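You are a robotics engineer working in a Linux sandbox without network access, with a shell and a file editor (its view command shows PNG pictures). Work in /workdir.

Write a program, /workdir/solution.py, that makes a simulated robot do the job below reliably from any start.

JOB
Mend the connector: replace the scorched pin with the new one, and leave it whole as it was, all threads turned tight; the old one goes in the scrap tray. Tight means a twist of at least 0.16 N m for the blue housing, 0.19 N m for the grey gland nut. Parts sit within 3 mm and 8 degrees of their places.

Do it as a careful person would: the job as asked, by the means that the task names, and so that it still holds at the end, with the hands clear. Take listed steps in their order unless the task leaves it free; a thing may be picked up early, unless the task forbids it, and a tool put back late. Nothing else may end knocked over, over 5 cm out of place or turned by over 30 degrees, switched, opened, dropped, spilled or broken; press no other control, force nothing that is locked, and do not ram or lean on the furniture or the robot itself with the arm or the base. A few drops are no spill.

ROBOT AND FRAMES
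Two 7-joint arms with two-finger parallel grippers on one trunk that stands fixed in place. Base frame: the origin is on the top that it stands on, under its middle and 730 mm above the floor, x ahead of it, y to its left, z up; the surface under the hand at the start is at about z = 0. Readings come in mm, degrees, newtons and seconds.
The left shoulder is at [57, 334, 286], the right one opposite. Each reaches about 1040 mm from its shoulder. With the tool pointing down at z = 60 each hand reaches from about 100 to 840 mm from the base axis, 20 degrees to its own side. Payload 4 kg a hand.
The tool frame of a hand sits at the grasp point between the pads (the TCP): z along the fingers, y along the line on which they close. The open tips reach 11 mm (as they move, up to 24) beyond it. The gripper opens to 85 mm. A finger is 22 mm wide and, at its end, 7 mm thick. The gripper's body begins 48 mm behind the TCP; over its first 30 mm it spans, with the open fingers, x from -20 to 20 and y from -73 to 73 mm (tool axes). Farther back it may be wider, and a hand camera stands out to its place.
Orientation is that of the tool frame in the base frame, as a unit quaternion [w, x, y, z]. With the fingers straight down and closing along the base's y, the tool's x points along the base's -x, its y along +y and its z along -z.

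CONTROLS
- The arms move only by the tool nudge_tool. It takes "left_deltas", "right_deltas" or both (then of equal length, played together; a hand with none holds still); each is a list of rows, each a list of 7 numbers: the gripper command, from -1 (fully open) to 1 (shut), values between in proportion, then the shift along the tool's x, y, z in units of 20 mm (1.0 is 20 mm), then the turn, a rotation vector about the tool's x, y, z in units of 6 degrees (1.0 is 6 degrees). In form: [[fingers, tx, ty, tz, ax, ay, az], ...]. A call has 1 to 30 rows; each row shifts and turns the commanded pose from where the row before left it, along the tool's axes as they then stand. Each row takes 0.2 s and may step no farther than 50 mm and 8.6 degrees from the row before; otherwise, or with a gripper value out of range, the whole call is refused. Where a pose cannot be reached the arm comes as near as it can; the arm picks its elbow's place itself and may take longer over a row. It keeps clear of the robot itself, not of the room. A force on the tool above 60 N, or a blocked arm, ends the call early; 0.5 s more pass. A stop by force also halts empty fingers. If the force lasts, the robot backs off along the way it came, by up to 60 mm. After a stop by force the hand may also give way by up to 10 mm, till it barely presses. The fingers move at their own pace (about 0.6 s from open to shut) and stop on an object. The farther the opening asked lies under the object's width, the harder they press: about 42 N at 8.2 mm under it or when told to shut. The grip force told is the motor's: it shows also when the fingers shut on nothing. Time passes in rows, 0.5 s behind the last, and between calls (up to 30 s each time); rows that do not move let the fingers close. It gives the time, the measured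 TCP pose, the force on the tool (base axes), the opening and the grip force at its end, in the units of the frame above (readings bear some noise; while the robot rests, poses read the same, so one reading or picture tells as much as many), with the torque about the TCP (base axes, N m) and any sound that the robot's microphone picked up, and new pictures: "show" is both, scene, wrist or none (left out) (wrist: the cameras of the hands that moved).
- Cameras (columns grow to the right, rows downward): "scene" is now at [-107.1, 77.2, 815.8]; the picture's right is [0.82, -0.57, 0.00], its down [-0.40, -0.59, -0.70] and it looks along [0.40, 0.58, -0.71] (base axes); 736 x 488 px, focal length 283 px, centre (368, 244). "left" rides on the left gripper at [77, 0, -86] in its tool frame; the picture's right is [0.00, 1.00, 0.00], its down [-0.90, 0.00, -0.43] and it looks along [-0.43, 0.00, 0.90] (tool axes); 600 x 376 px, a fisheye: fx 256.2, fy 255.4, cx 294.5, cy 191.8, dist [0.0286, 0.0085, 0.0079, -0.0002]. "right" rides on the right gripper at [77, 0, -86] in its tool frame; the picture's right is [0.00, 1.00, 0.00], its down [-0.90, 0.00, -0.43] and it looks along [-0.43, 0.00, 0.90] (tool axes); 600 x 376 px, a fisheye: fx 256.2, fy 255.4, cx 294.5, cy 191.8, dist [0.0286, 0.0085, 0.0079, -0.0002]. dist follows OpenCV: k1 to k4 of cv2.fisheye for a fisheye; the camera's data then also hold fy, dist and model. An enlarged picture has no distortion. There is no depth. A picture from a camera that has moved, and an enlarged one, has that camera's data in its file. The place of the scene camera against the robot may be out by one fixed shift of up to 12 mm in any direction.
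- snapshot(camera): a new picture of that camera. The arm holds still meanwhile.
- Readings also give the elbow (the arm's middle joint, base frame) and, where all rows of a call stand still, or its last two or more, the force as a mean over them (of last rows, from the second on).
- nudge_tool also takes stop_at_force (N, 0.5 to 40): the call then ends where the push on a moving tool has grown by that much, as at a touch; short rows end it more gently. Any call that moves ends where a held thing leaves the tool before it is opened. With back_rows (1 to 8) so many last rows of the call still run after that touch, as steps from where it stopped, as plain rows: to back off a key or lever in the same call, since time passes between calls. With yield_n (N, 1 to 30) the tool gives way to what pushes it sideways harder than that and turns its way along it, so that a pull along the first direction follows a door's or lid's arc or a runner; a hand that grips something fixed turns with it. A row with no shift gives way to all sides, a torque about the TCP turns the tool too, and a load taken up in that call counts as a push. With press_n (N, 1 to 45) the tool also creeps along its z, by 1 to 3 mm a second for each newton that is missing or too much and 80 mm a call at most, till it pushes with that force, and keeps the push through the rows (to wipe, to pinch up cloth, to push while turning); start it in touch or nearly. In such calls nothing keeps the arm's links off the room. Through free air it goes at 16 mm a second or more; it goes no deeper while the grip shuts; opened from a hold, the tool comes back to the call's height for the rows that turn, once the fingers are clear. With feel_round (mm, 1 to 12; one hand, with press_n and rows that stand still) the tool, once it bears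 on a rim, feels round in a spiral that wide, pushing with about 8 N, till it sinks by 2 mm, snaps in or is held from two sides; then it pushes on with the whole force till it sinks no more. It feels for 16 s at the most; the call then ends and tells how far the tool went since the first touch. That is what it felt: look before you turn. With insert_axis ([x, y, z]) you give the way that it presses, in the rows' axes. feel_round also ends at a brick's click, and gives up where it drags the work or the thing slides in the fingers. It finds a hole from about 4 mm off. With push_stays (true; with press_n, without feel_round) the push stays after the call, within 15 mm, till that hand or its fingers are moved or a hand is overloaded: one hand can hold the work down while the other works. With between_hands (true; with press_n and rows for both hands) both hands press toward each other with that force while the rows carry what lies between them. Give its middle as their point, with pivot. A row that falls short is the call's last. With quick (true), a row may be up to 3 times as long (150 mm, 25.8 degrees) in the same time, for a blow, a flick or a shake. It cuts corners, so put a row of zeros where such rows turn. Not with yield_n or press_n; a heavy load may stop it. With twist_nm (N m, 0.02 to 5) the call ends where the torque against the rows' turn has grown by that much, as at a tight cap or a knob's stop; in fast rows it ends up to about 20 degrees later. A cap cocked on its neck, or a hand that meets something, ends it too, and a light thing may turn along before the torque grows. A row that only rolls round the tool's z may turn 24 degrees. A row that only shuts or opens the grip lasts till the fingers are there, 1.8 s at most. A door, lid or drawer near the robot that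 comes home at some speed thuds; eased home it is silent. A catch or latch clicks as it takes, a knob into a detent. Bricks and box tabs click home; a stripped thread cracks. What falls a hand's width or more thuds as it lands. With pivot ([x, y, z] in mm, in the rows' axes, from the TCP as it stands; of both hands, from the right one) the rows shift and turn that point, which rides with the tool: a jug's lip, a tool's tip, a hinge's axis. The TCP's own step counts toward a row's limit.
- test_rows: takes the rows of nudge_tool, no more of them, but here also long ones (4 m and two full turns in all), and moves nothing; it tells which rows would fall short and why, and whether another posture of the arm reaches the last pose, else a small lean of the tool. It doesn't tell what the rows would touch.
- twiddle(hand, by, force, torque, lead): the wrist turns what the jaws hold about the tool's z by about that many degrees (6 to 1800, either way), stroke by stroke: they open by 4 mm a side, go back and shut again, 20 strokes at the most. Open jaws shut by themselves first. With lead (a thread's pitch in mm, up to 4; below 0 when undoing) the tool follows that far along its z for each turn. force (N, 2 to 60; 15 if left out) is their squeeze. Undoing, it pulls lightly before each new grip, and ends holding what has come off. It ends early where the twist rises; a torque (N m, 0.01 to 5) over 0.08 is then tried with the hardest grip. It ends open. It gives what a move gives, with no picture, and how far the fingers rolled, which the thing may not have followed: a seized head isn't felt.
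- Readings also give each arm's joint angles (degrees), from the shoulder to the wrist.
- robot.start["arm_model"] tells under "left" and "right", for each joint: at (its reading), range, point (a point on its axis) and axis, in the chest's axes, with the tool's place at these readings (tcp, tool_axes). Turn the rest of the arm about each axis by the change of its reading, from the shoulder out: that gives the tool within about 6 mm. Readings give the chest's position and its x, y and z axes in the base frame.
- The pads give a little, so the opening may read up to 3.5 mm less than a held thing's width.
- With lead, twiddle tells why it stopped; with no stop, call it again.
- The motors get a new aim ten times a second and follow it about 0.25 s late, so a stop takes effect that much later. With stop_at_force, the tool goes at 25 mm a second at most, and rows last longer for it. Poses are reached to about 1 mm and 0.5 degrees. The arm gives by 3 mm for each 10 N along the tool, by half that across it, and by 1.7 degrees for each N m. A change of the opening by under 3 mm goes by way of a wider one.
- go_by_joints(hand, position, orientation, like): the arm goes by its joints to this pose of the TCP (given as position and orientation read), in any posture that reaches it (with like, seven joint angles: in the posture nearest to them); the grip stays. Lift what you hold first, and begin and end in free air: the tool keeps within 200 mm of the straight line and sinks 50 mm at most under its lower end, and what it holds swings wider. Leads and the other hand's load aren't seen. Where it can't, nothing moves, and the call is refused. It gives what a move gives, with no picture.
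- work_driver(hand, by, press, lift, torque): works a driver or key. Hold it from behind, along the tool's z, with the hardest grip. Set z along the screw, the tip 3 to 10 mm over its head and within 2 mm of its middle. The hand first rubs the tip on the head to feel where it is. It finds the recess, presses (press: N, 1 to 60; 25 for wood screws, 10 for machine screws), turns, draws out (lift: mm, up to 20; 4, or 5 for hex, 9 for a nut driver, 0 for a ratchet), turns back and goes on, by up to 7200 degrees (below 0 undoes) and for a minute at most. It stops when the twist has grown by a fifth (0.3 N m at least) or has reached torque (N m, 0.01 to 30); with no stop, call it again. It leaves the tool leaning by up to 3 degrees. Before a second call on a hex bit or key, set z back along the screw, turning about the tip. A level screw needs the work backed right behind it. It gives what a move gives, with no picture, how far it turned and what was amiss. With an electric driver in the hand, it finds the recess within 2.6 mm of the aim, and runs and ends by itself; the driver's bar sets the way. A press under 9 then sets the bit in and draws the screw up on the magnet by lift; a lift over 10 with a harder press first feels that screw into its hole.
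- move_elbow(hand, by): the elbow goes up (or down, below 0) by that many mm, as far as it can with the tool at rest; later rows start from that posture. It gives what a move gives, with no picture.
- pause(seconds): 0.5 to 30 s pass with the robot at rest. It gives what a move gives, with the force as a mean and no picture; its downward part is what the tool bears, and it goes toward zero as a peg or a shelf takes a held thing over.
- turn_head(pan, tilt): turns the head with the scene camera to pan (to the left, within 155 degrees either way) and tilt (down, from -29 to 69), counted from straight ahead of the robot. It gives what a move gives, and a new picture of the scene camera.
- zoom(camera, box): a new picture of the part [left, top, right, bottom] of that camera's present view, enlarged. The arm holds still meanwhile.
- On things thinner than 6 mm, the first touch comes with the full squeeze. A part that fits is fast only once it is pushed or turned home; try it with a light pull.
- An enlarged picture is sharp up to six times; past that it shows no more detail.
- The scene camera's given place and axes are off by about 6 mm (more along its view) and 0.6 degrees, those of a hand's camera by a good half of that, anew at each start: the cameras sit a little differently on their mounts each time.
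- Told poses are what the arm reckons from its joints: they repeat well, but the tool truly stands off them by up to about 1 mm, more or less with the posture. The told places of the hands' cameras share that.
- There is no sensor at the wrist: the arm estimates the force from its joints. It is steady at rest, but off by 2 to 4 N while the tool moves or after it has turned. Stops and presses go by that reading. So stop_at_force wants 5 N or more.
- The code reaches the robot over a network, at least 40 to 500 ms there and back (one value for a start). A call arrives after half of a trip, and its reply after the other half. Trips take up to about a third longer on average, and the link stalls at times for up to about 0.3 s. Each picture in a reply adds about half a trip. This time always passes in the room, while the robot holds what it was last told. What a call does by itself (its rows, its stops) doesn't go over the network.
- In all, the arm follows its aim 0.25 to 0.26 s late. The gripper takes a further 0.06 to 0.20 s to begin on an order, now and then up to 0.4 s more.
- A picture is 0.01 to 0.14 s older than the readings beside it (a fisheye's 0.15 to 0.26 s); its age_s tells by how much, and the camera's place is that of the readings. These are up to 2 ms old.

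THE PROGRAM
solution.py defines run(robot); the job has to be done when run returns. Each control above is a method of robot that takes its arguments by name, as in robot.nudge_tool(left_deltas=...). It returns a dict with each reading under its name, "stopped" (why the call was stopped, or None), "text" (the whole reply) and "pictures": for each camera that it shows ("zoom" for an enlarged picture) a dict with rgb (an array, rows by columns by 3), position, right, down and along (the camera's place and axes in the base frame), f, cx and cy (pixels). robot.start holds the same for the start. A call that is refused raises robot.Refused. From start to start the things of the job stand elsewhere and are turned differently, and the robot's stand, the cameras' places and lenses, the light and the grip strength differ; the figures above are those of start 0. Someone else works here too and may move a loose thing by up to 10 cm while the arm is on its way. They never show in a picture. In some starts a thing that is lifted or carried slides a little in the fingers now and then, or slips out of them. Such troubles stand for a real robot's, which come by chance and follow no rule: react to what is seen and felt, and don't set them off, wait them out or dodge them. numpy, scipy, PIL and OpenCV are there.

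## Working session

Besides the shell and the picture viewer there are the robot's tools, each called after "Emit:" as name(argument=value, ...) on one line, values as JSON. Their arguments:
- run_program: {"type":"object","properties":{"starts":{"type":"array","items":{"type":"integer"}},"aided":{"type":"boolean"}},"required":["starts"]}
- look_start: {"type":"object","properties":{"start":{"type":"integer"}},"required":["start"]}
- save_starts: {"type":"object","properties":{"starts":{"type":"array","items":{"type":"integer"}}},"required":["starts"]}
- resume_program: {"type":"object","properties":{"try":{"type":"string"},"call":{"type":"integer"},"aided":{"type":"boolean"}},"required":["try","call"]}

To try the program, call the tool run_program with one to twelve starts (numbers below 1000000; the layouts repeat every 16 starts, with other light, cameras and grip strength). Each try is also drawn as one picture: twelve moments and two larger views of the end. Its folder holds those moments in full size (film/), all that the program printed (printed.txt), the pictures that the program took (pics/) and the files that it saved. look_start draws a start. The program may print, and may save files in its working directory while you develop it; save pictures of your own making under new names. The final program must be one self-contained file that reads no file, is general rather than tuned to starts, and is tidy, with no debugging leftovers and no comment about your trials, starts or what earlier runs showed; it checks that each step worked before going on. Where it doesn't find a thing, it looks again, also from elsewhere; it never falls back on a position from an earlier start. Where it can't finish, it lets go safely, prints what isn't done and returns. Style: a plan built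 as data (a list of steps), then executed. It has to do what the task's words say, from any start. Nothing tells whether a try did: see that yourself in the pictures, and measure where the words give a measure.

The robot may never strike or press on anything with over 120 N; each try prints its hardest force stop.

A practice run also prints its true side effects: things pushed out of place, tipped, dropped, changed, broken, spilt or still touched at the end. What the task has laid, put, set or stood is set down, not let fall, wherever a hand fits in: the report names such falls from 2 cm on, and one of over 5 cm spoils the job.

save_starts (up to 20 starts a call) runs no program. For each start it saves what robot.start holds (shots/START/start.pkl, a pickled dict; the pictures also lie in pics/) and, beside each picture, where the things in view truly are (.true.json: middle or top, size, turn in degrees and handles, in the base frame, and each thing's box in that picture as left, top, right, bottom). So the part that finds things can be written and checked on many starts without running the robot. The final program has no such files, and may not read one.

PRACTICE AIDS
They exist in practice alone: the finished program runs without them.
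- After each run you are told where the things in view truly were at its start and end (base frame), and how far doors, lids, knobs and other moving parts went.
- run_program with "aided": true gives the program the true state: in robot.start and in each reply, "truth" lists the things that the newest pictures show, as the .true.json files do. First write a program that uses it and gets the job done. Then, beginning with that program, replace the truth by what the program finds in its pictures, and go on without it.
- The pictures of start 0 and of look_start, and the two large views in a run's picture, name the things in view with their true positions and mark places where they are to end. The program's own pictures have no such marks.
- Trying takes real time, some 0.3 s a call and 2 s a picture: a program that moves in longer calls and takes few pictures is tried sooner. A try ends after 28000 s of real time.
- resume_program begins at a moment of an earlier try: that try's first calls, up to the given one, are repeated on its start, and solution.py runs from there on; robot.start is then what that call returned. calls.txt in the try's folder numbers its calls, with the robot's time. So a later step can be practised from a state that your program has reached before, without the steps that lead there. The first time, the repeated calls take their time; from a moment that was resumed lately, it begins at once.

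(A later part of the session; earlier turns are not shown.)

```bash
cd /workdir && cat src/c_vision.py
```

```text
# ---------------------------------------------------------------- pictures

def finger_reach(width):
    """How far the fingertips stand beyond the TCP."""
    return float(np.interp(width, [25, 55, 70, 85], [24, 20.5, 17, 11]))


def hand_contains(points, width, margin=0.):
    """Whether points in the tool frame lie within the fingers, the gripper's body or its camera."""
    x, y, z = points[..., 0], np.abs(points[..., 1]), points[..., 2]
    half, back = width / 2, finger_reach(width) - z
    inner = np.interp(back, [38, 39, 72], [half, half + 3, 8]) * (z > -48)
    outer = np.interp(back, [0, 14, 26, 45, 72], [half + 7.5, half + 8.5, half + 18, half + 25, 73])
    thick = np.interp(back, [24, 30, 45, 92, 102], [11, 14, 20, 20, 45])
    fingers = (back > -margin) & (np.abs(x) < thick + margin) & (y > inner - margin) & (y < outer + margin)
    return fingers | ((x > 0) & (x < 100 + margin) & (y < 28 + margin) & (z < -64 + margin))


def hand_corners(width):
    """Points that bound the hand from below, in the tool frame."""
    boxes = [(-11, 11, width / 2 + 8, finger_reach(width)), (-20, 20, 73, -48), (-45, 45, 45, -78), (20, 100, 28, -64)]
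    return np.array([[x, y, z] for x0, x1, half, z in boxes for x in (x0, x1) for y in (-half, half)])


def blueness(rgb):
    return np.clip((rgb[..., 2] - rgb[..., 0]) / (rgb.sum(-1) + 30) / .25, 0, 1)


def redness(rgb):
    return np.clip(((rgb[..., 0] - 2 * rgb[..., 1] + rgb[..., 2]) / (rgb.sum(-1) + 30) - .12) / .25, 0, 1)


def darkness(rgb):
    return -np.log(rgb.max(-1) + 15) / .7


CUES = {
    'blue': lambda inner, outer: blueness(inner) - blueness(outer),
    'not blue': lambda inner, outer: blueness(outer) - blueness(inner),
    'red': lambda inner, outer: redness(inner) - redness(outer),
    'dark': lambda inner, outer: darkness(inner) - darkness(outer),
    'any': lambda inner, outer: np.linalg.norm(np.log((inner + 20) / (outer + 20)), axis=-1) / .5,
}


class View:
    """A picture with its camera; tool and width tell where the fingers stood in front of it."""

    def __init__(self, picture, tool=None, width=0., mount=None):
        self.picture, self.tool, self.width = picture, tool, width
        self.rgb = cv2.GaussianBlur(np.asarray(picture['rgb'], np.float32), (0, 0), .7)
        self.focal = np.array([picture['f'], picture.get('fy') or picture['f']], float)
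        self.centre = np.array([picture['cx'], picture['cy']], float)
        self.bend = picture['dist'] if picture.get('model') == 'fisheye' else None
        self.told = Pose(np.array(picture['position'], float),
                         np.array([picture['right'], picture['down'], picture['along']], float).T)
        self.correct(mount)

    def correct(self, mount):
        """Puts the camera where it truly sits; mount is that offset in the camera's own frame."""
        self.camera = self.told @ mount if mount else self.told

    def bent(self, angle):
        return 1 + sum(k * angle ** (2 * i + 2) for i, k in enumerate(self.bend))

    def project(self, points):
        local = self.camera.inner(points)
        if self.bend is None:
            scale = 1 / np.maximum(local[..., 2], 1e-3)
        else:
            off = np.maximum(np.hypot(local[..., 0], local[..., 1]), 1e-9)
            angle = np.arctan2(off, local[..., 2])
            scale = angle * self.bent(angle) / off
        return self.centre + self.focal * local[..., :2] * scale[..., None]

    def on_level(self, pixels, z):
        """Where the rays through those pixels meet the level z."""
        flat = (np.asarray(pixels, float) - self.centre) / self.focal
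        off = np.maximum(np.linalg.norm(flat, axis=-1, keepdims=True), 1e-9)
        angle = np.arctan(off)
        if self.bend is not None:
            for _ in range(8):
                angle = off / self.bent(angle)
        ray = np.concatenate([flat / off * np.sin(angle), np.cos(angle)], -1) @ self.camera.axes.T
        return self.camera.at + ray * (z - self.camera.at[2]) / np.minimum(ray[..., 2:], -1e-3)

    def pixel_size(self, point):
        return np.linalg.norm(point - self.camera.at) / self.focal[0]

    def shows(self, points):
        pixels = self.project(points)
        return ((pixels > 2) & (pixels < np.array(self.rgb.shape[1::-1]) - 3)).all(-1)

    def colours(self, points):
        """The colours at a two-dimensional array of points."""
        return cv2.remap(self.rgb, self.project(points).astype(np.float32), None, cv2.INTER_LINEAR,
                         borderMode=cv2.BORDER_REPLICATE)

    def sees(self, points, solids=()):
        """Which points are in the picture and not behind the fingers or the (shape, pose) solids."""
        toward = self.camera.at - points
        seen = self.shows(points)
        near = points[:, None] + unit(toward)[:, None] * np.geomspace(.8, 110, 40)[:, None]
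        for shape, pose in solids:
            seen &= ~shape.contains(pose.inner(near)).any(1)
        if self.tool:
            far = self.camera.at - unit(toward)[:, None] * np.arange(55, 150, 2.5)[:, None]
            before = np.arange(55, 150, 2.5) < np.linalg.norm(toward, axis=1)[:, None]
            seen &= ~(hand_contains(self.tool.inner(far), self.width, 1.2) & before).any(1)
        return seen

    def outline(self, shape, pose, others=(), spacing=1.5):
        """The visible edge points of a part, the way out across each edge, and their cues."""
        points, tangents, normals, cues = shape.outline(pose.inner(self.camera.at), spacing)
        points = pose.outer(points)
        across = unit(np.cross(tangents @ pose.axes.T, points - self.camera.at))
        across *= np.sign((across * (normals @ pose.axes.T)).sum(1))[:, None]
        seen = self.sees(points, [(shape, pose), *others])
        return points[seen], across[seen], cues[seen]

    def contrast(self, inner, outer, cues):
        """How well the colour steps fit the cues, from 0 up; one row for each cue."""
        result = np.zeros(inner.shape[:2], np.float32)
        for cue in set(cues):
            rows = cues == cue
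            result[rows] = CUES[cue](inner[rows], outer[rows])
        return result

    def edges(self, shape, pose, reach, others=()):
        """For each outline point: how far out the edge in the picture lies, and how clear it is."""
        points, across, cues = self.outline(shape, pose, others, max(.8, shape.radius / 16))
        if len(points) < 8:
            return points, across, np.zeros(len(points)), np.zeros(len(points))
        grain = max(reach / 12, .6 * self.pixel_size(pose.at))
        count = int(np.ceil(reach / grain)) + 3
        offsets = np.arange(-count, count + 1) * grain
        colours = self.colours(points[:, None] + across[:, None] * offsets[:, None])
        inner, outer = colours[:, :-2], colours[:, 2:]
        steps = np.maximum(self.contrast(inner, outer, cues), np.minimum(CUES['any'](inner, outer), .15))
        steps = cv2.GaussianBlur(steps + .05 * CUES['any'](inner, outer), (3, 1), 0)
        peaks = (steps[:, 1:-1] >= steps[:, :-2]) & (steps[:, 1:-1] >= steps[:, 2:])
        merit = peaks * np.minimum(steps[:, 1:-1], .3 + .2 * steps[:, 1:-1]) / (1 + (offsets[2:-2] / reach) ** 2)
        best, rows = merit.argmax(1) + 1, np.arange(len(points))
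        window = colours[rows[:, None], np.clip(best[:, None] + np.arange(-2, 5), 0, 2 * count)]
        ramp = np.maximum((np.diff(window, axis=1) * (window[:, -1:] - window[:, :1])).sum(-1), 0) ** 2 + 1e-6
        fine = ramp @ (np.arange(6) - 2.5) / ramp.sum(1)
        return points, across, offsets[best + 1] + fine * grain, np.clip(steps[rows, best] / .12 - .3, 0, 1)


Fit = namedtuple('Fit', 'pose quality')


def robust_solve(slopes, gaps, weights, scale, spread, drift):
    """Least squares that discounts outliers; each unknown, with its drift so far, keeps to its spread."""
    step = np.zeros(slopes.shape[1])
    for narrowing in (3, 2, 1, 1):
        trust = weights / (1 + ((gaps - slopes @ step) / (scale * narrowing)) ** 2) ** 2 / (3 * scale) ** 2
        step = np.linalg.solve((slopes.T * trust) @ slopes + np.diag(spread ** -2.),
                               (slopes.T * trust) @ gaps - drift / spread ** 2)
    return step


def fit(views, shape, guess, spread, reach=3., others=(), frame=np.eye(3)):
    """Fits a part's pose; spread gives how free it is to shift and turn along the axes of frame."""
    pose, drift, spread = guess, np.zeros(6), np.maximum(np.array(spread, float), 1e-3)
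    finest = max(.7, 1.5 * views[0].pixel_size(guess.at))
    for band in [*np.geomspace(max(reach, finest), finest, 5), finest]:
        points, across, gaps, weights = map(np.concatenate, zip(*(view.edges(shape, pose, band, others) for view in views)))
        middle = pose.outer(UP * shape.height / 2)
        slopes = np.hstack([across @ frame, np.radians(np.cross(points - middle, across)) @ frame])
        step = robust_solve(slopes, gaps, weights, band / 4, spread, drift)
        drift += step
        rotation = turn(frame @ step[3:])
        pose = Pose(middle + frame @ step[:3] + rotation @ (pose.at - middle), rotation @ pose.axes)
    hits = weights * (np.abs(gaps - slopes @ step) < finest * .5)
    return Fit(pose, float(hits.sum() / max(len(hits), 40 * len(views))))


def best_fit(fits):
    return max(fits, key=lambda found: found.quality, default=Fit(None, 0.))


def ranking(scans):
    """The fits of several scans together, the best first."""
    return sorted((found for fits in scans for found in fits), key=lambda found: -found.quality)


def scan(view, shape, guess, radius, grid, others=()):
    """Tries a part at level shifts round guess; gives rough fits, the best first."""
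    tile = min(20., radius)
    ticks = np.arange(-tile, tile + grid / 2, grid)
    shifts = np.stack([*np.meshgrid(ticks, ticks), np.zeros((len(ticks),) * 2)], -1).reshape(-1, 3)
    span = np.arange(-np.ceil((radius - tile) / (2 * tile)), np.ceil((radius - tile) / (2 * tile)) + 1) * 2 * tile
    found = []
    for x in span:
        for y in span:
            pose = guess.shifted([x, y, 0])
            if np.hypot(x, y) > radius + tile or not view.shows(pose.outer(UP * shape.height / 2)):
                continue
            points, across, cues = view.outline(shape, pose, others, max(2., shape.radius / 5))
            if len(points) < 12:
                continue
            inner, outer = (view.colours((points + side * grid * across)[:, None] + shifts) for side in (-.8, .8))
            scores = np.clip(view.contrast(inner, outer, cues), 0, .7).sum(0) / .7 / max(len(points), 30)
            found.append(Fit(pose.shifted(shifts[scores.argmax()]), float(scores.max())))
    return ranking([found])


def locate(views, shape, guesses, grid, others):
    """Fits a part in any posture to two views; guesses are poses, each with a radius to search."""
    tried, fits = [], []
    for pose, _ in ranking(scan(views[0], shape, guess, radius, grid, others)[:3] for guess, radius in guesses):
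        ends = pose.outer([[0, 0, 0], [0, 0, shape.height]])
        if len(tried) >= 16 or any(np.abs(ends - before).max() < 7 for before in tried):
            continue
        tried.append(ends)
        ray = unit(views[0].camera.at - ends.mean(0))
        for along, _ in ranking(scan(views[1], shape, pose.shifted(ray * step), grid, grid, others)
                                for step in range(-16, 72, 4))[:1]:
            rough = fit(views, shape, along, [4, 4, 6, 15, 15, 15], 4., others)
            fits.append(fit(views, shape, rough.pose, [4, 4, 6, 15, 15, 15], 2.5, others))
    core = UP * shape.height * np.array([[.5], [.7], [.9]])
    return best_fit(found for found in fits
                    if not any(other.contains(pose.inner(found.pose.outer(core))).all() for other, pose in others))


def blue_housings(view, foot):
    """Rough fits to the things in a wide picture that look like the housing, its foot at that level."""
    count, _, stats, middles = cv2.connectedComponentsWithStats((blueness(view.rgb) > .5).astype(np.uint8))
    found = []
    for label in range(1, count):
        point = view.on_level(middles[label], foot + 35)
        if 700 < stats[label, cv2.CC_STAT_AREA] * view.pixel_size(point) ** 2 < 9000 and np.hypot(*point[:2]) < 1100:
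            found += scan(view, HOUSING, upright(at_height(point, foot)), 30, max(2.5, view.pixel_size(point)))[:1]
    return found


def calibrate(views, shape, guess):
    """Finds the camera's offset on its mount and the upright part's place from views all round it."""
    mount, pose, drift = Pose(np.zeros(3)), guess, np.zeros(9)
    spread = np.array([20, 20, 1.5, 4, 4, 4, .4, .4, .4])
    for rough in (True, False, False):
        seen = []
        for view in views:
            starts = [pose]
            if rough:
                starts += [found.pose for rise in (-5, 0, 5) for found in scan(view, shape, guess.shifted(UP * rise), 18, 2.)]
            alone = best_fit(fit([view], shape, start, [5, 5, 5, .5, .5, 0]) for start in starts).pose
            points, across, gaps, weights = view.edges(shape, alone, .8)
            seen.append((alone.inner(points), view.camera.inner(points + across * gaps[:, None]),
                         across @ view.camera.axes, weights))
        weights = np.concatenate([entry[3] for entry in seen])
        for scale in (10, 3, 1, .4, .2, .2):
            slopes, gaps = [], []
            for view, (model, edge, across, _) in zip(views, seen):
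                gaps.append((across * (edge - view.camera.inner(pose.outer(model)))).sum(1))
                slopes.append(np.hstack([across @ view.camera.axes.T, -across, -np.radians(np.cross(edge, across))]))
            step = robust_solve(np.vstack(slopes), np.concatenate(gaps), weights * scale ** 2, scale, spread, drift)
            drift += step
            pose, mount = pose.shifted(step[:3]), mount @ Pose(step[3:6], turn(step[6:]))
            for view in views:
                view.correct(mount)
    return mount, pose, float(np.average(np.abs(np.concatenate(gaps)) < .8, weights=weights))


def level_grid(centre, half, step):
    ticks = np.arange(-half, half + 1., step)
    return centre + np.stack([*np.meshgrid(ticks, ticks), np.zeros((len(ticks),) * 2)], -1)


def bare_board(views, centre):
    """Points of the board round the connector, and how far the bare wood reaches round each."""
    grid = level_grid(centre, 300, 3)
    ring = np.abs(np.linalg.norm(grid - centre, axis=-1) - 94) < 6
    votes, voters = np.zeros((2, *ring.shape), int)
    for view in views:
        logs, shown = np.log(view.colours(grid) + 8), view.shows(grid)
        tint = np.stack([logs[..., 0] - logs[..., 1], logs[..., 1] - logs[..., 2], logs[..., 1]], -1)
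        votes += shown & (np.abs(tint - np.median(tint[ring & shown], 0)) < [.1, .25, .8]).all(-1)
        voters += shown
    bare = ((votes > 0) & (2 * votes >= voters)).astype(np.uint8)
    bare = cv2.morphologyEx(cv2.medianBlur(bare, 3), cv2.MORPH_OPEN, np.ones((5, 5)))
    labels = cv2.connectedComponents(bare)[1]
    bare = np.isin(labels, labels[ring]) & (bare > 0)
    room = 3 * cv2.distanceTransform(np.pad(bare, 1).astype(np.uint8), cv2.DIST_L2, 5)[1:-1, 1:-1]
    return grid[bare], room[bare]


def find_tray(view, centre, half):
    """The pose of the red tray near centre, a point of the board, or None."""
    grid = level_grid(centre + UP * TRAY.height, half, 2)
    red = ((redness(view.colours(grid)) > .35) & view.shows(grid)).astype(np.uint8)
    count, labels = cv2.connectedComponents(cv2.morphologyEx(red, cv2.MORPH_CLOSE, np.ones((5, 5))))
    for label in range(1, count):
        points = grid[labels == label][:, :2].astype(np.float32)
        middle, size, angle = cv2.minAreaRect(points)
        if (np.abs(np.sort(size)[::-1] - TRAY_SIZE - 3) < 12).all() and 4 * len(points) > .75 * size[0] * size[1]:
            return upright(at_height(middle, centre[2]), angle + 90 * (size[0] < size[1]))
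    return None
```

```bash
cd /workdir && cat src/d_hand.py
```

```text
# ---------------------------------------------------------------- the hand

class Trouble(Exception):
    """Something went wrong that another attempt may mend."""


class Hand:
    """One arm with its camera. It keeps count of the commanded pose, which the rows add to."""

    def __init__(self, robot, side):
        self.robot, self.side = robot, side
        self.yaw, self.joints = 0., robot.start[side + '_joint angles']
        self.read(robot.start)
        self.resync()
        self.asked_width = self.width
        self.lens = View(robot.start['pictures'][side])
        self.bracket = self.tool.inverse() @ self.lens.told
        self.mount, self.cramped = None, False
        self.note_posture()

    def note_posture(self):
        """Remembers this posture, and the yaw at which the wrist is in the middle of its range."""
        self.easy_yaw = self.yaw + self.joints[6]
        self.easy_joints = [*self.joints[:6], 0.]

    def relax(self, at):
        """Goes to that point in the remembered posture."""
        x, y, z, w = map(float, Rotation.from_matrix(tool_axes(self.easy_yaw)).as_quat())
        self.read(self.robot.go_by_joints(hand=self.side, position=[*map(float, at)], orientation=[w, x, y, z],
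                                          like=self.easy_joints))
        self.yaw, self.wrist_turned, self.cramped = self.easy_yaw, 0., False
        self.resync()

    def read(self, reply):
        w, x, y, z = reply[self.side + '_orientation']
        self.tool = Pose(np.array(reply[self.side + '_position'], float), Rotation.from_quat([x, y, z, w]).as_matrix())
        self.width = reply[self.side + '_width']
        self.stopped = reply.get('stopped')
        joints = reply[self.side + '_joint angles']
        self.wrist_turned, self.joints = joints[6] - self.joints[6], joints

    def resync(self):
        """Takes the measured pose as the commanded one."""
        self.aim = self.tool
        self.yaw = nearest_angle(bearing(self.tool.axes[:, 1]) - 90, self.yaw - self.wrist_turned)
        self.pitch = float(np.degrees(np.arctan2(-self.tool.axis @ heading(self.yaw), -self.tool.axis[2])))

    def rows_through(self, poses):
        fingers = float(np.clip(1 - 2 * self.asked_width / 85, -1, 1))
        return [[fingers, *map(float, a.inner(b.at) / 20), *map(float, turn_vector(a.axes.T @ b.axes) / 6)]
                for a, b in zip([self.aim, *poses], poses)]

    def path(self, at, yaw, pitch, pace, turn_pace=7.5):
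        """Poses from the commanded one to that one, starting and ending gently."""
        askew = turn_vector(self.aim.axes @ tool_axes(self.yaw, self.pitch).T)
        length = np.linalg.norm(at - self.aim.at)
        angle = np.hypot(yaw - self.yaw, pitch - self.pitch) + np.linalg.norm(askew)
        shares = np.ones(max(1, int(np.ceil(max(length / pace, angle / turn_pace)))))
        if length / len(shares) > 8 or angle / len(shares) > 4:
            shares = np.r_[.5, shares[1:], .5, .2, .05]
        return [Pose(self.aim.at + s * (at - self.aim.at),
                     turn(askew * (1 - s)) @ tool_axes(self.yaw + s * (yaw - self.yaw), self.pitch + s * (pitch - self.pitch)))
                for s in np.cumsum(shares) / shares.sum()]

    def play(self, poses, **options):
        """Moves through the poses; tells whether the arm got to the last one."""
        for start in range(0, len(poses), 30):
            batch = poses[start:start + 30]
            reply = self.robot.nudge_tool(**{self.side + '_deltas': self.rows_through(batch)}, **options)
            self.read(reply)
            miss = self.tool.at - batch[-1].at
            if (self.stopped or 'out of reach' in reply['text'] or np.linalg.norm(miss) > 10
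                    or np.linalg.norm(turn_vector(self.tool.axes.T @ batch[-1].axes)) > 4):
                self.resync()
                self.cramped = not self.stopped
                return False
            self.aim = batch[-1].shifted(miss * (np.abs(miss) > 1.7))
            self.yaw = nearest_angle(bearing(self.aim.axes[:, 1]) - 90, self.yaw - self.wrist_turned)
        return True

    def move(self, at=None, yaw=None, pitch=None, pace=28.):
        """A move through free air."""
        at = self.aim.at if at is None else at
        yaw, pitch = self.yaw if yaw is None else yaw, self.pitch if pitch is None else pitch
        if not self.play(self.path(at, yaw, pitch, pace)):
            raise Trouble(self.stopped or 'the arm fell short')
        self.yaw, self.pitch = yaw, pitch

    def twist(self, by, lead):
        """Turns clockwise by that angle, following a thread; tells whether nothing hard was met."""
        poses = self.path(self.aim.at - UP * lead * by / 360, self.yaw - by, self.pitch, 28)
        return self.play(poses, twist_nm=.55) if by > 0 else self.play(poses)

    def feel(self, by, pace, force=8.):
        """A straight move that ends at a touch; tells whether it went all the way."""
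        start, yaw, pitch = self.aim, self.yaw, self.pitch
        count = max(1, int(np.ceil(np.linalg.norm(by) / pace)))
        free = self.play([start.shifted(by * (i + 1) / count) for i in range(count)], stop_at_force=force)
        if not free and 'as much as was asked' in (self.stopped or ''):
            self.aim = start.shifted(unit(by) * ((self.tool.at - start.at) @ unit(by)))
            self.yaw, self.pitch = yaw, pitch
        return free

    def settle(self, point, goal, within=.45):
        """Brings a point of the tool frame over goal; it ends moving down, as the next move will."""
        for _ in range(5):
            miss = at_height(goal - self.tool.outer(point), 0)
            if np.linalg.norm(miss) < within:
                break
            level = self.aim.shifted(.8 * miss)
            if not self.play([level.shifted(2.5 * UP), level]):
                raise Trouble(self.stopped or 'the arm fell short')

    def reaches(self, *stances):
        """Whether the arm can turn its wrist and then go through these places, yaws and pitches."""
        turning = [(self.aim.at, yaw, 0) for yaw in np.linspace(self.yaw, stances[0][1], 4)[1:]]
        rows = self.rows_through([Pose(at, tool_axes(yaw, pitch)) for at, yaw, pitch in [*turning, *stances]])
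        return 'fall short' not in self.robot.test_rows(**{self.side + '_deltas': rows})['text']

    def fingers(self, width):
        """Opens to that width; 0 grips."""
        self.asked_width = width
        self.play([self.aim])

    def twiddle(self, **options):
        self.read(self.robot.twiddle(hand=self.side, **options))
        self.resync()
        self.asked_width = self.width

    def view(self, picture):
        view = View(picture, width=self.width, mount=self.mount)
        view.tool = self.tool = view.told @ self.bracket.inverse()
        return view

    def snapshot(self):
        return self.view(self.robot.snapshot(camera=self.side)['pictures'][self.side])

    def look(self, point, radius):
        """An enlarged picture of what lies within radius of the point."""
        self.lens.told = self.tool @ self.bracket
        self.lens.correct(self.mount)
        size = np.array(self.lens.rgb.shape[1::-1])
        half = int(np.clip(radius / self.lens.pixel_size(point), size[0] / 12, size[1] / 2 - 1))
        u, v = (int(c) for c in np.clip(self.lens.project(point), half, size - half))
        return self.view(self.robot.zoom(camera=self.side, box=[u - half, v - half, u + half, v + half])['pictures']['zoom'])
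```

```bash
cd /workdir && sed -n 1,420p src/e_job.py
```

```text
# ---------------------------------------------------------------- the job

BOARD_LEVEL = 10.       # the board's top, as a first guess
LEAD, THREAD = 3., 6.   # the housing's thread: its pitch and its length
FULL_THREAD = 360 * THREAD / LEAD
STROKE = 260.           # of the wrist when screwing
LEAN = -25.             # of the hand when it lays a part down, away from the shoulder
PITCHES = -35., 55.     # the hand's limits close to the board
CLEARANCE = 15.         # between what travels and what it passes over
ATTEMPTS = 8


@dataclass
class Part:
    name: str
    shape: Shape
    grip: float         # the TCP's height over the foot when it is held
    width: float        # at the grip
    opening: float      # of the fingers round it
    seat: np.ndarray    # its foot in the connector, from the board under the connector's middle
    depth: float        # how far it rises from its seat before it is free
    lying: float = 90.  # its lean when it has fallen over
    pose: Pose = None   # where it was seen last
    held: Pose = None   # in the tool frame, while it is held
    facing: float = None  # its yaw before it was first taken out
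    seated: bool = True
    lost: bool = False

    @property
    def grid(self):
        return float(np.clip(self.shape.radius / 10, 1.2, 2.5))

    @property
    def middle(self):
        return self.pose.outer(UP * self.shape.height / 2)

    @property
    def pitch(self):
        """The hand's pitch at which the held part stands upright."""
        return float(np.degrees(np.arctan2(self.held.axis[0], -self.held.axis[2])))

    def resting(self, axes, point):
        """Its pose with those axes, its middle over the point and its lowest edge level with it."""
        lowest = (self.shape.skin() @ axes[2]).min()
        return Pose(at_height(point - axes[:, 2] * self.shape.height / 2, point[2] - lowest), axes)


GOOD_PINS = ANY_PIN.moved(PIN_PLACES[1] + UP * 22) + ANY_PIN.moved(PIN_PLACES[2] + UP * 22)
BASE = SHROUD + GOOD_PINS + EMPTY_HOLE


class Job:
    def __init__(self, robot):
        self.robot, self.hand = robot, None
        self.housing = Part('housing', HOUSING, 52, 54.5, 72, UP * 56, 56 + THREAD)
        self.liner = Part('liner', LINER, 29, 41.7, 62, UP * 73, 22)
        self.keeper = Part('keeper', KEEPER, 43, 10, 24, UP * 68, 16, lying=126)
        self.old_pin = Part('scorched pin', OLD_PIN, 72, 8.8, 22, PIN_PLACES[0] + UP * 22, 42)
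        self.new_pin = Part('new pin', NEW_PIN, 72, 8.8, 22, PIN_PLACES[0] + UP * 22, 42, seated=False)
        self.parts = {part.name: part for part in (self.housing, self.liner, self.keeper, self.old_pin, self.new_pin)}
        self.base = self.tray = self.block = self.floor = None
        self.views, self.thread_left = [], 0.

    # ------------------------------------------------------------ what stands where

    @property
    def board(self):
        return self.base.at[2]

    @property
    def load(self):
        return next((part for part in self.parts.values() if part.held), None)

    def seat(self, part):
        return self.base @ Pose(part.seat)

    def set_base(self, base):
        """Moves the connector, as it is known, with all that sits in it."""
        for part in self.parts.values():
            if part.seated:
                part.pose = base @ (self.base.inverse() @ part.pose if part.pose else Pose(part.seat))
        self.base = base

    def solids(self, *but):
        """The shapes and poses of all known things, but for those parts."""
        fixed = [(PLATE + BASE, self.base), (TRAY, self.tray), (BLOCK, self.block)]
        loose = [(part.shape, self.hand.tool @ part.held if part.held else part.pose)
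                 for part in self.parts.values() if not part.lost and not any(part is other for other in but)]
        return [(shape, pose) for shape, pose in fixed + loose if pose]

    def skin(self, *but):
        return np.vstack([pose.outer(shape.skin()) for shape, pose in self.solids(*but)])

    def room_for_hand(self, skin, at, yaw, pitch, width):
        """The margin, up to 12 mm, that the hand has there from those points."""
        points = Pose(at, tool_axes(yaw, pitch)).inner(skin)
        return next((margin for margin in (12, 8, 4, 1) if not hand_contains(points, width, margin).any()), 0)

    def best_yaw(self, part, pose):
        """The hand's yaw for gripping the part in that pose: clear of the neighbours, with a free view."""
        easy = usual = self.hand.easy_yaw
        if part.width < 20:
            usual = nearest_angle(self.base.yaw + 180, easy, 120 if part is self.keeper else 360)
            usual = usual if abs(usual - easy) < 140 else nearest_angle(usual, easy, 180)
        if apart(pose.at, self.base.at) < 20:
            return usual
        skin, at = self.skin(part), pose.at + UP * part.grip

        def merit(yaw):
            eye = (Pose(at + UP * 30, tool_axes(yaw)) @ self.hand.bracket).at
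            sight = pose.at + np.linspace(.15, .8, 12)[:, None] * (eye - pose.at)
            hidden = np.linalg.norm(skin[:, None] - sight, axis=-1).min() < part.shape.radius
            return self.room_for_hand(skin, at, yaw, 0, part.opening) - 3 * hidden - abs(yaw - usual) / 90

        return max([usual, *(easy + np.arange(-120, 121, 15))], key=merit)

    def free_spot(self, part, wish):
        """A bare place on the board near the connector, if possible with that much room all round."""
        points, room = self.floor
        gaps = np.min([np.linalg.norm((points - pose.at)[:, :2], axis=1) - shape.radius
                       for shape, pose in self.solids(part)[1:]], axis=0)
        fits = ((np.linalg.norm((points - self.block.at)[:, :2], axis=1) > 130) & (room > part.shape.radius + 8)
                & (np.linalg.norm((points - self.base.at)[:, :2], axis=1) > 100))
        if not fits.any():
            raise Trouble('there is no room on the board')
        cramped = np.maximum(wish - room, 0) + np.maximum(part.shape.radius + 40 - gaps, 0)
        cost = np.linalg.norm(points - self.base.at, axis=1) + 5 * cramped + 1e6 * ~fits
        return upright(points[cost.argmin()])

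    # ------------------------------------------------------------ moving about

    def hang(self, pitch):
        """How far the hand and its load reach below the TCP."""
        points = hand_corners(self.hand.asked_width if not self.load else self.load.width)
        if self.load:
            points = np.vstack([points, self.load.held.outer(self.load.shape.skin())])
        return -(points @ tool_axes(0, pitch)[2]).min()

    def safe_level(self, start, end, pitch):
        """The TCP's height that clears all things along the way."""
        skin = self.skin(self.load)
        way = start[:2] + np.linspace(0, 1, 12)[:, None] * (end - start)[:2]
        near = np.linalg.norm(skin[:, None, :2] - way, axis=-1).min(1) < 60 + 2 * max(abs(pitch), abs(self.hand.pitch))
        top = skin[near, 2].max(initial=self.board + 35)
        return top + CLEARANCE + max(self.hang(lean) for lean in (self.hand.pitch, 0, pitch))

    def fly_over(self, at, yaw, pitch=0.):
        """Goes up, across and down to that pose, or to the safe level over it."""
        hand = self.hand
        level = self.safe_level(hand.aim.at, at, pitch)
        pace = 18. if self.load else 28.
        if hand.aim.at[2] < level - 2:
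            hand.move(at_height(hand.aim.at, level), pace=pace)
        if abs(hand.pitch) > 25 and abs(yaw - hand.yaw) > 25:
            hand.move(pitch=0)
        if abs(pitch) > 25 and abs(yaw - hand.yaw) > 25:
            hand.move(yaw=yaw)
        at = at_height(at, max(at[2], level))
        if np.linalg.norm(at - hand.aim.at) > 2 or np.hypot(yaw - hand.yaw, pitch - hand.pitch) > 1:
            hand.move(at, yaw, pitch, pace)

    def lower(self, at, pace=5.):
        """Goes straight to a point close by, where nothing should be met."""
        hand = self.hand
        for _ in range(2):
            if np.linalg.norm(at - hand.aim.at) > 1 and not hand.feel(at - hand.aim.at, pace, 10.):
                hand.move(hand.aim.at + UP * 10)
                raise Trouble('something is in the way of the hand')

    def rise(self):
        """Lifts the hand straight up, above all that may stand on the board."""
        hand = self.hand
        level = self.board + 190 + self.hang(hand.pitch)
        if hand.aim.at[2] < level - 2:
            hand.feel(UP * (level - hand.aim.at[2]), 5., 15.)

    def overview(self, point, yaw):
        """Puts the camera high over the point, with the fingers out of its way."""
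        self.rise()
        self.fly_over(at_height(point, self.hand.aim.at[2]), yaw)
        if not self.load and self.hand.asked_width < 85:
            self.hand.fingers(85)

    # ------------------------------------------------------------ looking

    def remeasure(self, part, rise=.4):
        """Looks at the part where it is thought to be; tells whether it is there."""
        threaded = part.seated and part is self.housing
        view = self.hand.look(part.middle, part.shape.radius + 28)
        if part.seated and not threaded and not self.refit_base(view):
            return False
        guesses = [self.seat(part).shifted(UP * rise) for rise in (0, 3, 6)] if threaded else [part.pose]
        others, spread = self.solids(part), [3, 3, 3 if threaded else rise, 0, 0, 3. * (part is self.keeper)]
        rough = ranking(scan(view, part.shape, guess, 6, part.grid, others) for guess in guesses)
        pose, quality = best_fit(fit([view], part.shape, start, spread, 3., others)
                                 for start in [*guesses, *(found.pose for found in rough)])
        if quality < .62:
            return False
        if threaded:
            self.set_base(self.base.shifted(at_height(pose.at - self.base.at, 0)))
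        part.pose = pose
        return True

    def refit_base(self, view):
        """Measures the open connector anew; tells whether it is still about where it was."""
        others = self.solids()[1:]
        found = fit([view], BASE, self.base, [1.5, 1.5, .1, 0, 0, 1.5], 2.5, others)
        if found.quality > .6:
            self.set_base(Pose(at_height(found.pose.at, self.board), found.pose.axes))
        return found.quality > .6

    def find_base(self):
        """Looks for the open connector round where it stood."""
        for yaw in self.hand.easy_yaw + np.array([0, 90, -90]):
            self.overview(self.base.at + UP * 56, yaw)
            shape = sum((part.shape.moved(part.seat) for part in self.parts.values() if part.seated), BASE)
            ranked = scan(self.hand.look(self.base.at + UP * 56, 140), shape, self.base, 120, 2.)
            if not ranked:
                continue
            view = self.hand.look(ranked[0].pose.at + UP * 64, 45)
            best = best_fit(fit([view], shape, upright(ranked[0].pose.at, self.base.yaw + turned), [4, 4, .1, 0, 0, 5], 4.)
                            for turned in range(-48, 49, 8))
            if best.quality > .6:
                self.set_base(Pose(at_height(best.pose.at, self.board), best.pose.axes))
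                return
        raise Trouble('the connector is not to be seen')

    def rests(self, part, point, radius):
        """Poses that a lost part may have come to, each with a radius: on the board, or in or on its seat."""
        spins = [turn(UP * spin) for spin in range(0, 120, 15 if part is self.keeper else 120)]
        fallen = [turn(UP * way) @ turn([0, part.lying, 0]) for way in range(0, 360, 10)]
        rests = [(part.resting(axes, point), radius) for axes in spins + fallen]
        for seat in [self.seat(part).at] + [self.block.at + 2 * UP] * (part is self.new_pin):
            if apart(seat, point) < radius:
                rests += [(Pose(seat + UP * rise, axes), 6) for rise in np.arange(0, part.depth, 6) for axes in spins]
                rests += [(part.resting(turn(20 * heading(way)) @ axes, seat + UP * part.depth * share), 16)
                          for way in range(0, 360, 45) for share in (.3, .8) for axes in spins[::2]]
        return rests

    def search(self, part):
        """Looks for a part that is not where it was, from one pair of sides after another."""
        hand, point = self.hand, at_height(part.middle, self.board)
        part.lost, best = True, Fit(None, 0.)
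        for radius, turns, enough in ((125, (-50, 50), .76), (125, (120, 0), .72), (210, (-120, -20), .66)):
            views = []
            for turned in turns:
                self.overview(point, hand.easy_yaw + turned)
                views.append(hand.look(point + UP * 30, radius + 30))
            best = best_fit([best, locate(views, part.shape, self.rests(part, point, radius), part.grid, self.solids(part))])
            if best.quality > enough:
                break
        else:
            raise Trouble(f'the {part.name} is not to be seen')
        pose, seat = best.pose, self.seat(part).at
        part.pose, part.lost = pose if pose.lean > 6 else upright(pose.at, pose.yaw), False
        part.seated = pose.lean < 6 and apart(pose.at, seat) < 6 and pose.at[2] > seat[2] - 6
        if part is self.new_pin and pose.lean < 6 and pose.at[2] < self.board + 6:
            self.block = part.pose.shifted(-2 * UP)

    def check_grip(self):
        part = self.load
        if part and self.hand.width < part.width - 4:
            part.pose, part.held, part.lost = self.hand.tool @ part.held, None, True
            self.robot.pause(seconds=1.5)
            raise Trouble(f'the {part.name} slipped out of the fingers')

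    def check_hold(self, radius=0.):
        """Measures how the held part sits in the fingers; gives the picture."""
        self.check_grip()
        hand, part = self.hand, self.load
        view = hand.look((hand.tool @ part.held).outer(UP * part.shape.height * .4), max(radius, part.shape.radius + 26))
        others, spread = self.solids(part), [3, .7, 4, .5, 4, 3. * (part is self.keeper)]
        for slides, leans in (([0], [0]), ([-3, 0, 3, 6, 9, 12], [-10, -5, 0, 5, 10])):
            guesses = [view.tool @ Pose(UP * slide, turn([0, lean, 0])) @ part.held for slide in slides for lean in leans]
            best = best_fit(fit([view], part.shape, guess, spread, 3., others, view.tool.axes) for guess in guesses)
            if best.quality > .75:
                break
        if best.quality > .55:
            part.held = view.tool.inverse() @ best.pose
        else:
            hand.fingers(0)
            self.check_grip()
        part.pose = view.tool @ part.held
        return view

    # ------------------------------------------------------------ handling

    def hover(self, part, yaw=None):
        """Brings the open hand over the part and measures the part from there."""
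        hand = self.hand
        for _ in range(4):
            if part.lost:
                self.search(part)
            if part.pose.lean > 6:
                raise Trouble(f'the {part.name} does not stand upright')
            before, over = part.pose, part.shape.height + 12 + finger_reach(part.opening)
            self.fly_over(before.at + UP * over, self.best_yaw(part, before) if yaw is None else yaw)
            if abs(hand.asked_width - part.opening) > 1:
                hand.fingers(part.opening)
            if self.remeasure(part):
                if apart(part.pose.at, before.at) < 5:
                    return
            elif part.seated and apart(before.at, self.seat(part).at) < 8:
                self.find_base()
                part.lost = apart(part.pose.at, before.at) < 4
            else:
                part.lost = True
        raise Trouble(f'the {part.name} cannot be measured')

    def slanted_grip(self, part, pose, pitches):
        """A place, yaw and pitch, within pitches, from which to grip the leaning or lying part, or None."""
        hand, skin, reach = self.hand, self.skin(part), finger_reach(part.width) - 10
        floor, grips = pose.outer(part.shape.skin())[:, 2].min(), []
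        for side in (1, -1):
            yaw = nearest_angle(bearing(side * pose.axis), hand.easy_yaw)
            pitch = float(np.clip(side * pose.lean, *pitches))
            axes = tool_axes(yaw, pitch)
            at = pose.outer(UP * (part.grip - reach)) - axes[:, 2] * reach
            at[2] = max(at[2], floor + 1 - (hand_corners(part.width) @ axes[2]).min())
            if all(self.room_for_hand(skin, at + UP * rise, yaw, pitch, part.opening) for rise in range(0, 60, 10)):
                grips.append((at, yaw, pitch))
        grips.sort(key=lambda grip: abs(grip[1] - hand.easy_yaw))
        return next((grip for grip in grips if hand.reaches((grip[0] + UP * 100, *grip[1:]), grip)), None)

    def grasp_fallen(self, part):
        """Grips a part that is not upright: so that it can be stood up, or else so that it can be laid elsewhere."""
        hand = self.hand
        to_stand = part is not self.old_pin or part.pose.lean < 35
        grip = to_stand and self.slanted_grip(part, part.pose, PITCHES) or self.slanted_grip(part, part.pose, (LEAN, LEAN))
        if not grip:
            part.lost = True
            raise Trouble(f'the {part.name} lies where the hand cannot get at it')
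        at, yaw, pitch = grip
        hand.fingers(part.opening)
        self.fly_over(at + UP * 40, yaw, pitch)
        self.lower(at + UP * 8)
        hand.settle(np.zeros(3), at, .6)
        if not hand.feel(-UP * (9.5 if part.pose.lean > 60 and part.width < 20 else 8), 2., 6.):
            hand.move(hand.tool.at + UP * .5)
        part.lost = True
        self.close_on(part)

    def grasp(self, part, yaw=None):
        hand = self.hand
        self.hover(part, yaw)
        at = part.pose.at + UP * part.grip
        hand.move(at_height(at, hand.aim.at[2]))
        self.lower(at)
        hand.settle(np.zeros(3), at, .6)
        self.close_on(part)

    def close_on(self, part):
        hand = self.hand
        hand.fingers(0)
        if abs(hand.width - part.width) > 3.5:
            hand.fingers(part.opening)
            hand.move(hand.aim.at + UP * 25)
            raise Trouble(f'the fingers did not close on the {part.name}')
        part.held, part.lost = hand.tool.inverse() @ part.pose, False
        part.held.at[1] = 0.
        if part.facing is None:
            part.facing = part.pose.yaw

    def wind(self, yaw):
        """Lets go of the housing and turns the open hand round it to that yaw."""
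        hand = self.hand
        if abs(hand.yaw - yaw) > 5:
            hand.fingers(self.housing.opening)
            hand.move(yaw=yaw)
            hand.settle(np.zeros(3), self.base.at, .6)

    def unscrew(self):
        """Undoes the held housing stroke by stroke, until a light pull finds it free."""
        hand, housing = self.hand, self.housing
        risen = housing.pose.at[2] - self.seat(housing).at[2]
        risen = max(risen, THREAD) if self.thread_left >= FULL_THREAD else risen
        for _ in range(10):
            stroke, start = STROKE, hand.aim.at
            if risen > THREAD - .5:
                housing.held = hand.tool.inverse() @ self.seat(housing).shifted(UP * risen)
                self.thread_left = FULL_THREAD
                if hand.feel(UP * 8, .7, 7.):
                    return
                self.check_grip()
                hand.move(start, pace=2)
                stroke, risen = STROKE / 4, THREAD
            self.wind(hand.easy_yaw - STROKE / 2)
            if hand.asked_width:
                hand.fingers(0)
            if not hand.twist(-stroke, LEAD):
                raise Trouble(hand.stopped or 'the arm fell short')
            risen += LEAD * stroke / 360
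        raise Trouble('the housing does not come off its thread')

    def take(self, part):
        """Gets the part into the hand, so that it can be held upright, and lifts it free."""
        hand = self.hand
        if part.lost:
            self.search(part)
        screwed = part is self.housing and part.seated
        if not part.held and part.pose.lean > 6:
            self.grasp_fallen(part)
        elif not part.held:
            self.grasp(part, hand.easy_yaw - STROKE / 2 if screwed else None)
        if screwed:
            self.unscrew()
        pose = hand.tool @ part.held
        free = self.board + 30 * (apart(pose.at, self.block.at) < 30)
        if apart(pose.at, self.base.at) < 30 and pose.at[2] > self.board + 15:
            free = self.seat(part).at[2] + part.depth
        rise = free + CLEARANCE - pose.outer(part.shape.skin())[:, 2].min()
        if not hand.feel(UP * max(rise, 8), 5., 12.):
            self.check_grip()
            raise Trouble(f'the {part.name} is caught')
        part.seated = False
        self.check_hold()
        if part is not self.old_pin and not PITCHES[0] - 10 < part.pitch < PITCHES[1] + 10:
            self.lay_aside(part)
            raise Trouble(f'the {part.name} had to be laid down for a better grip')
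```

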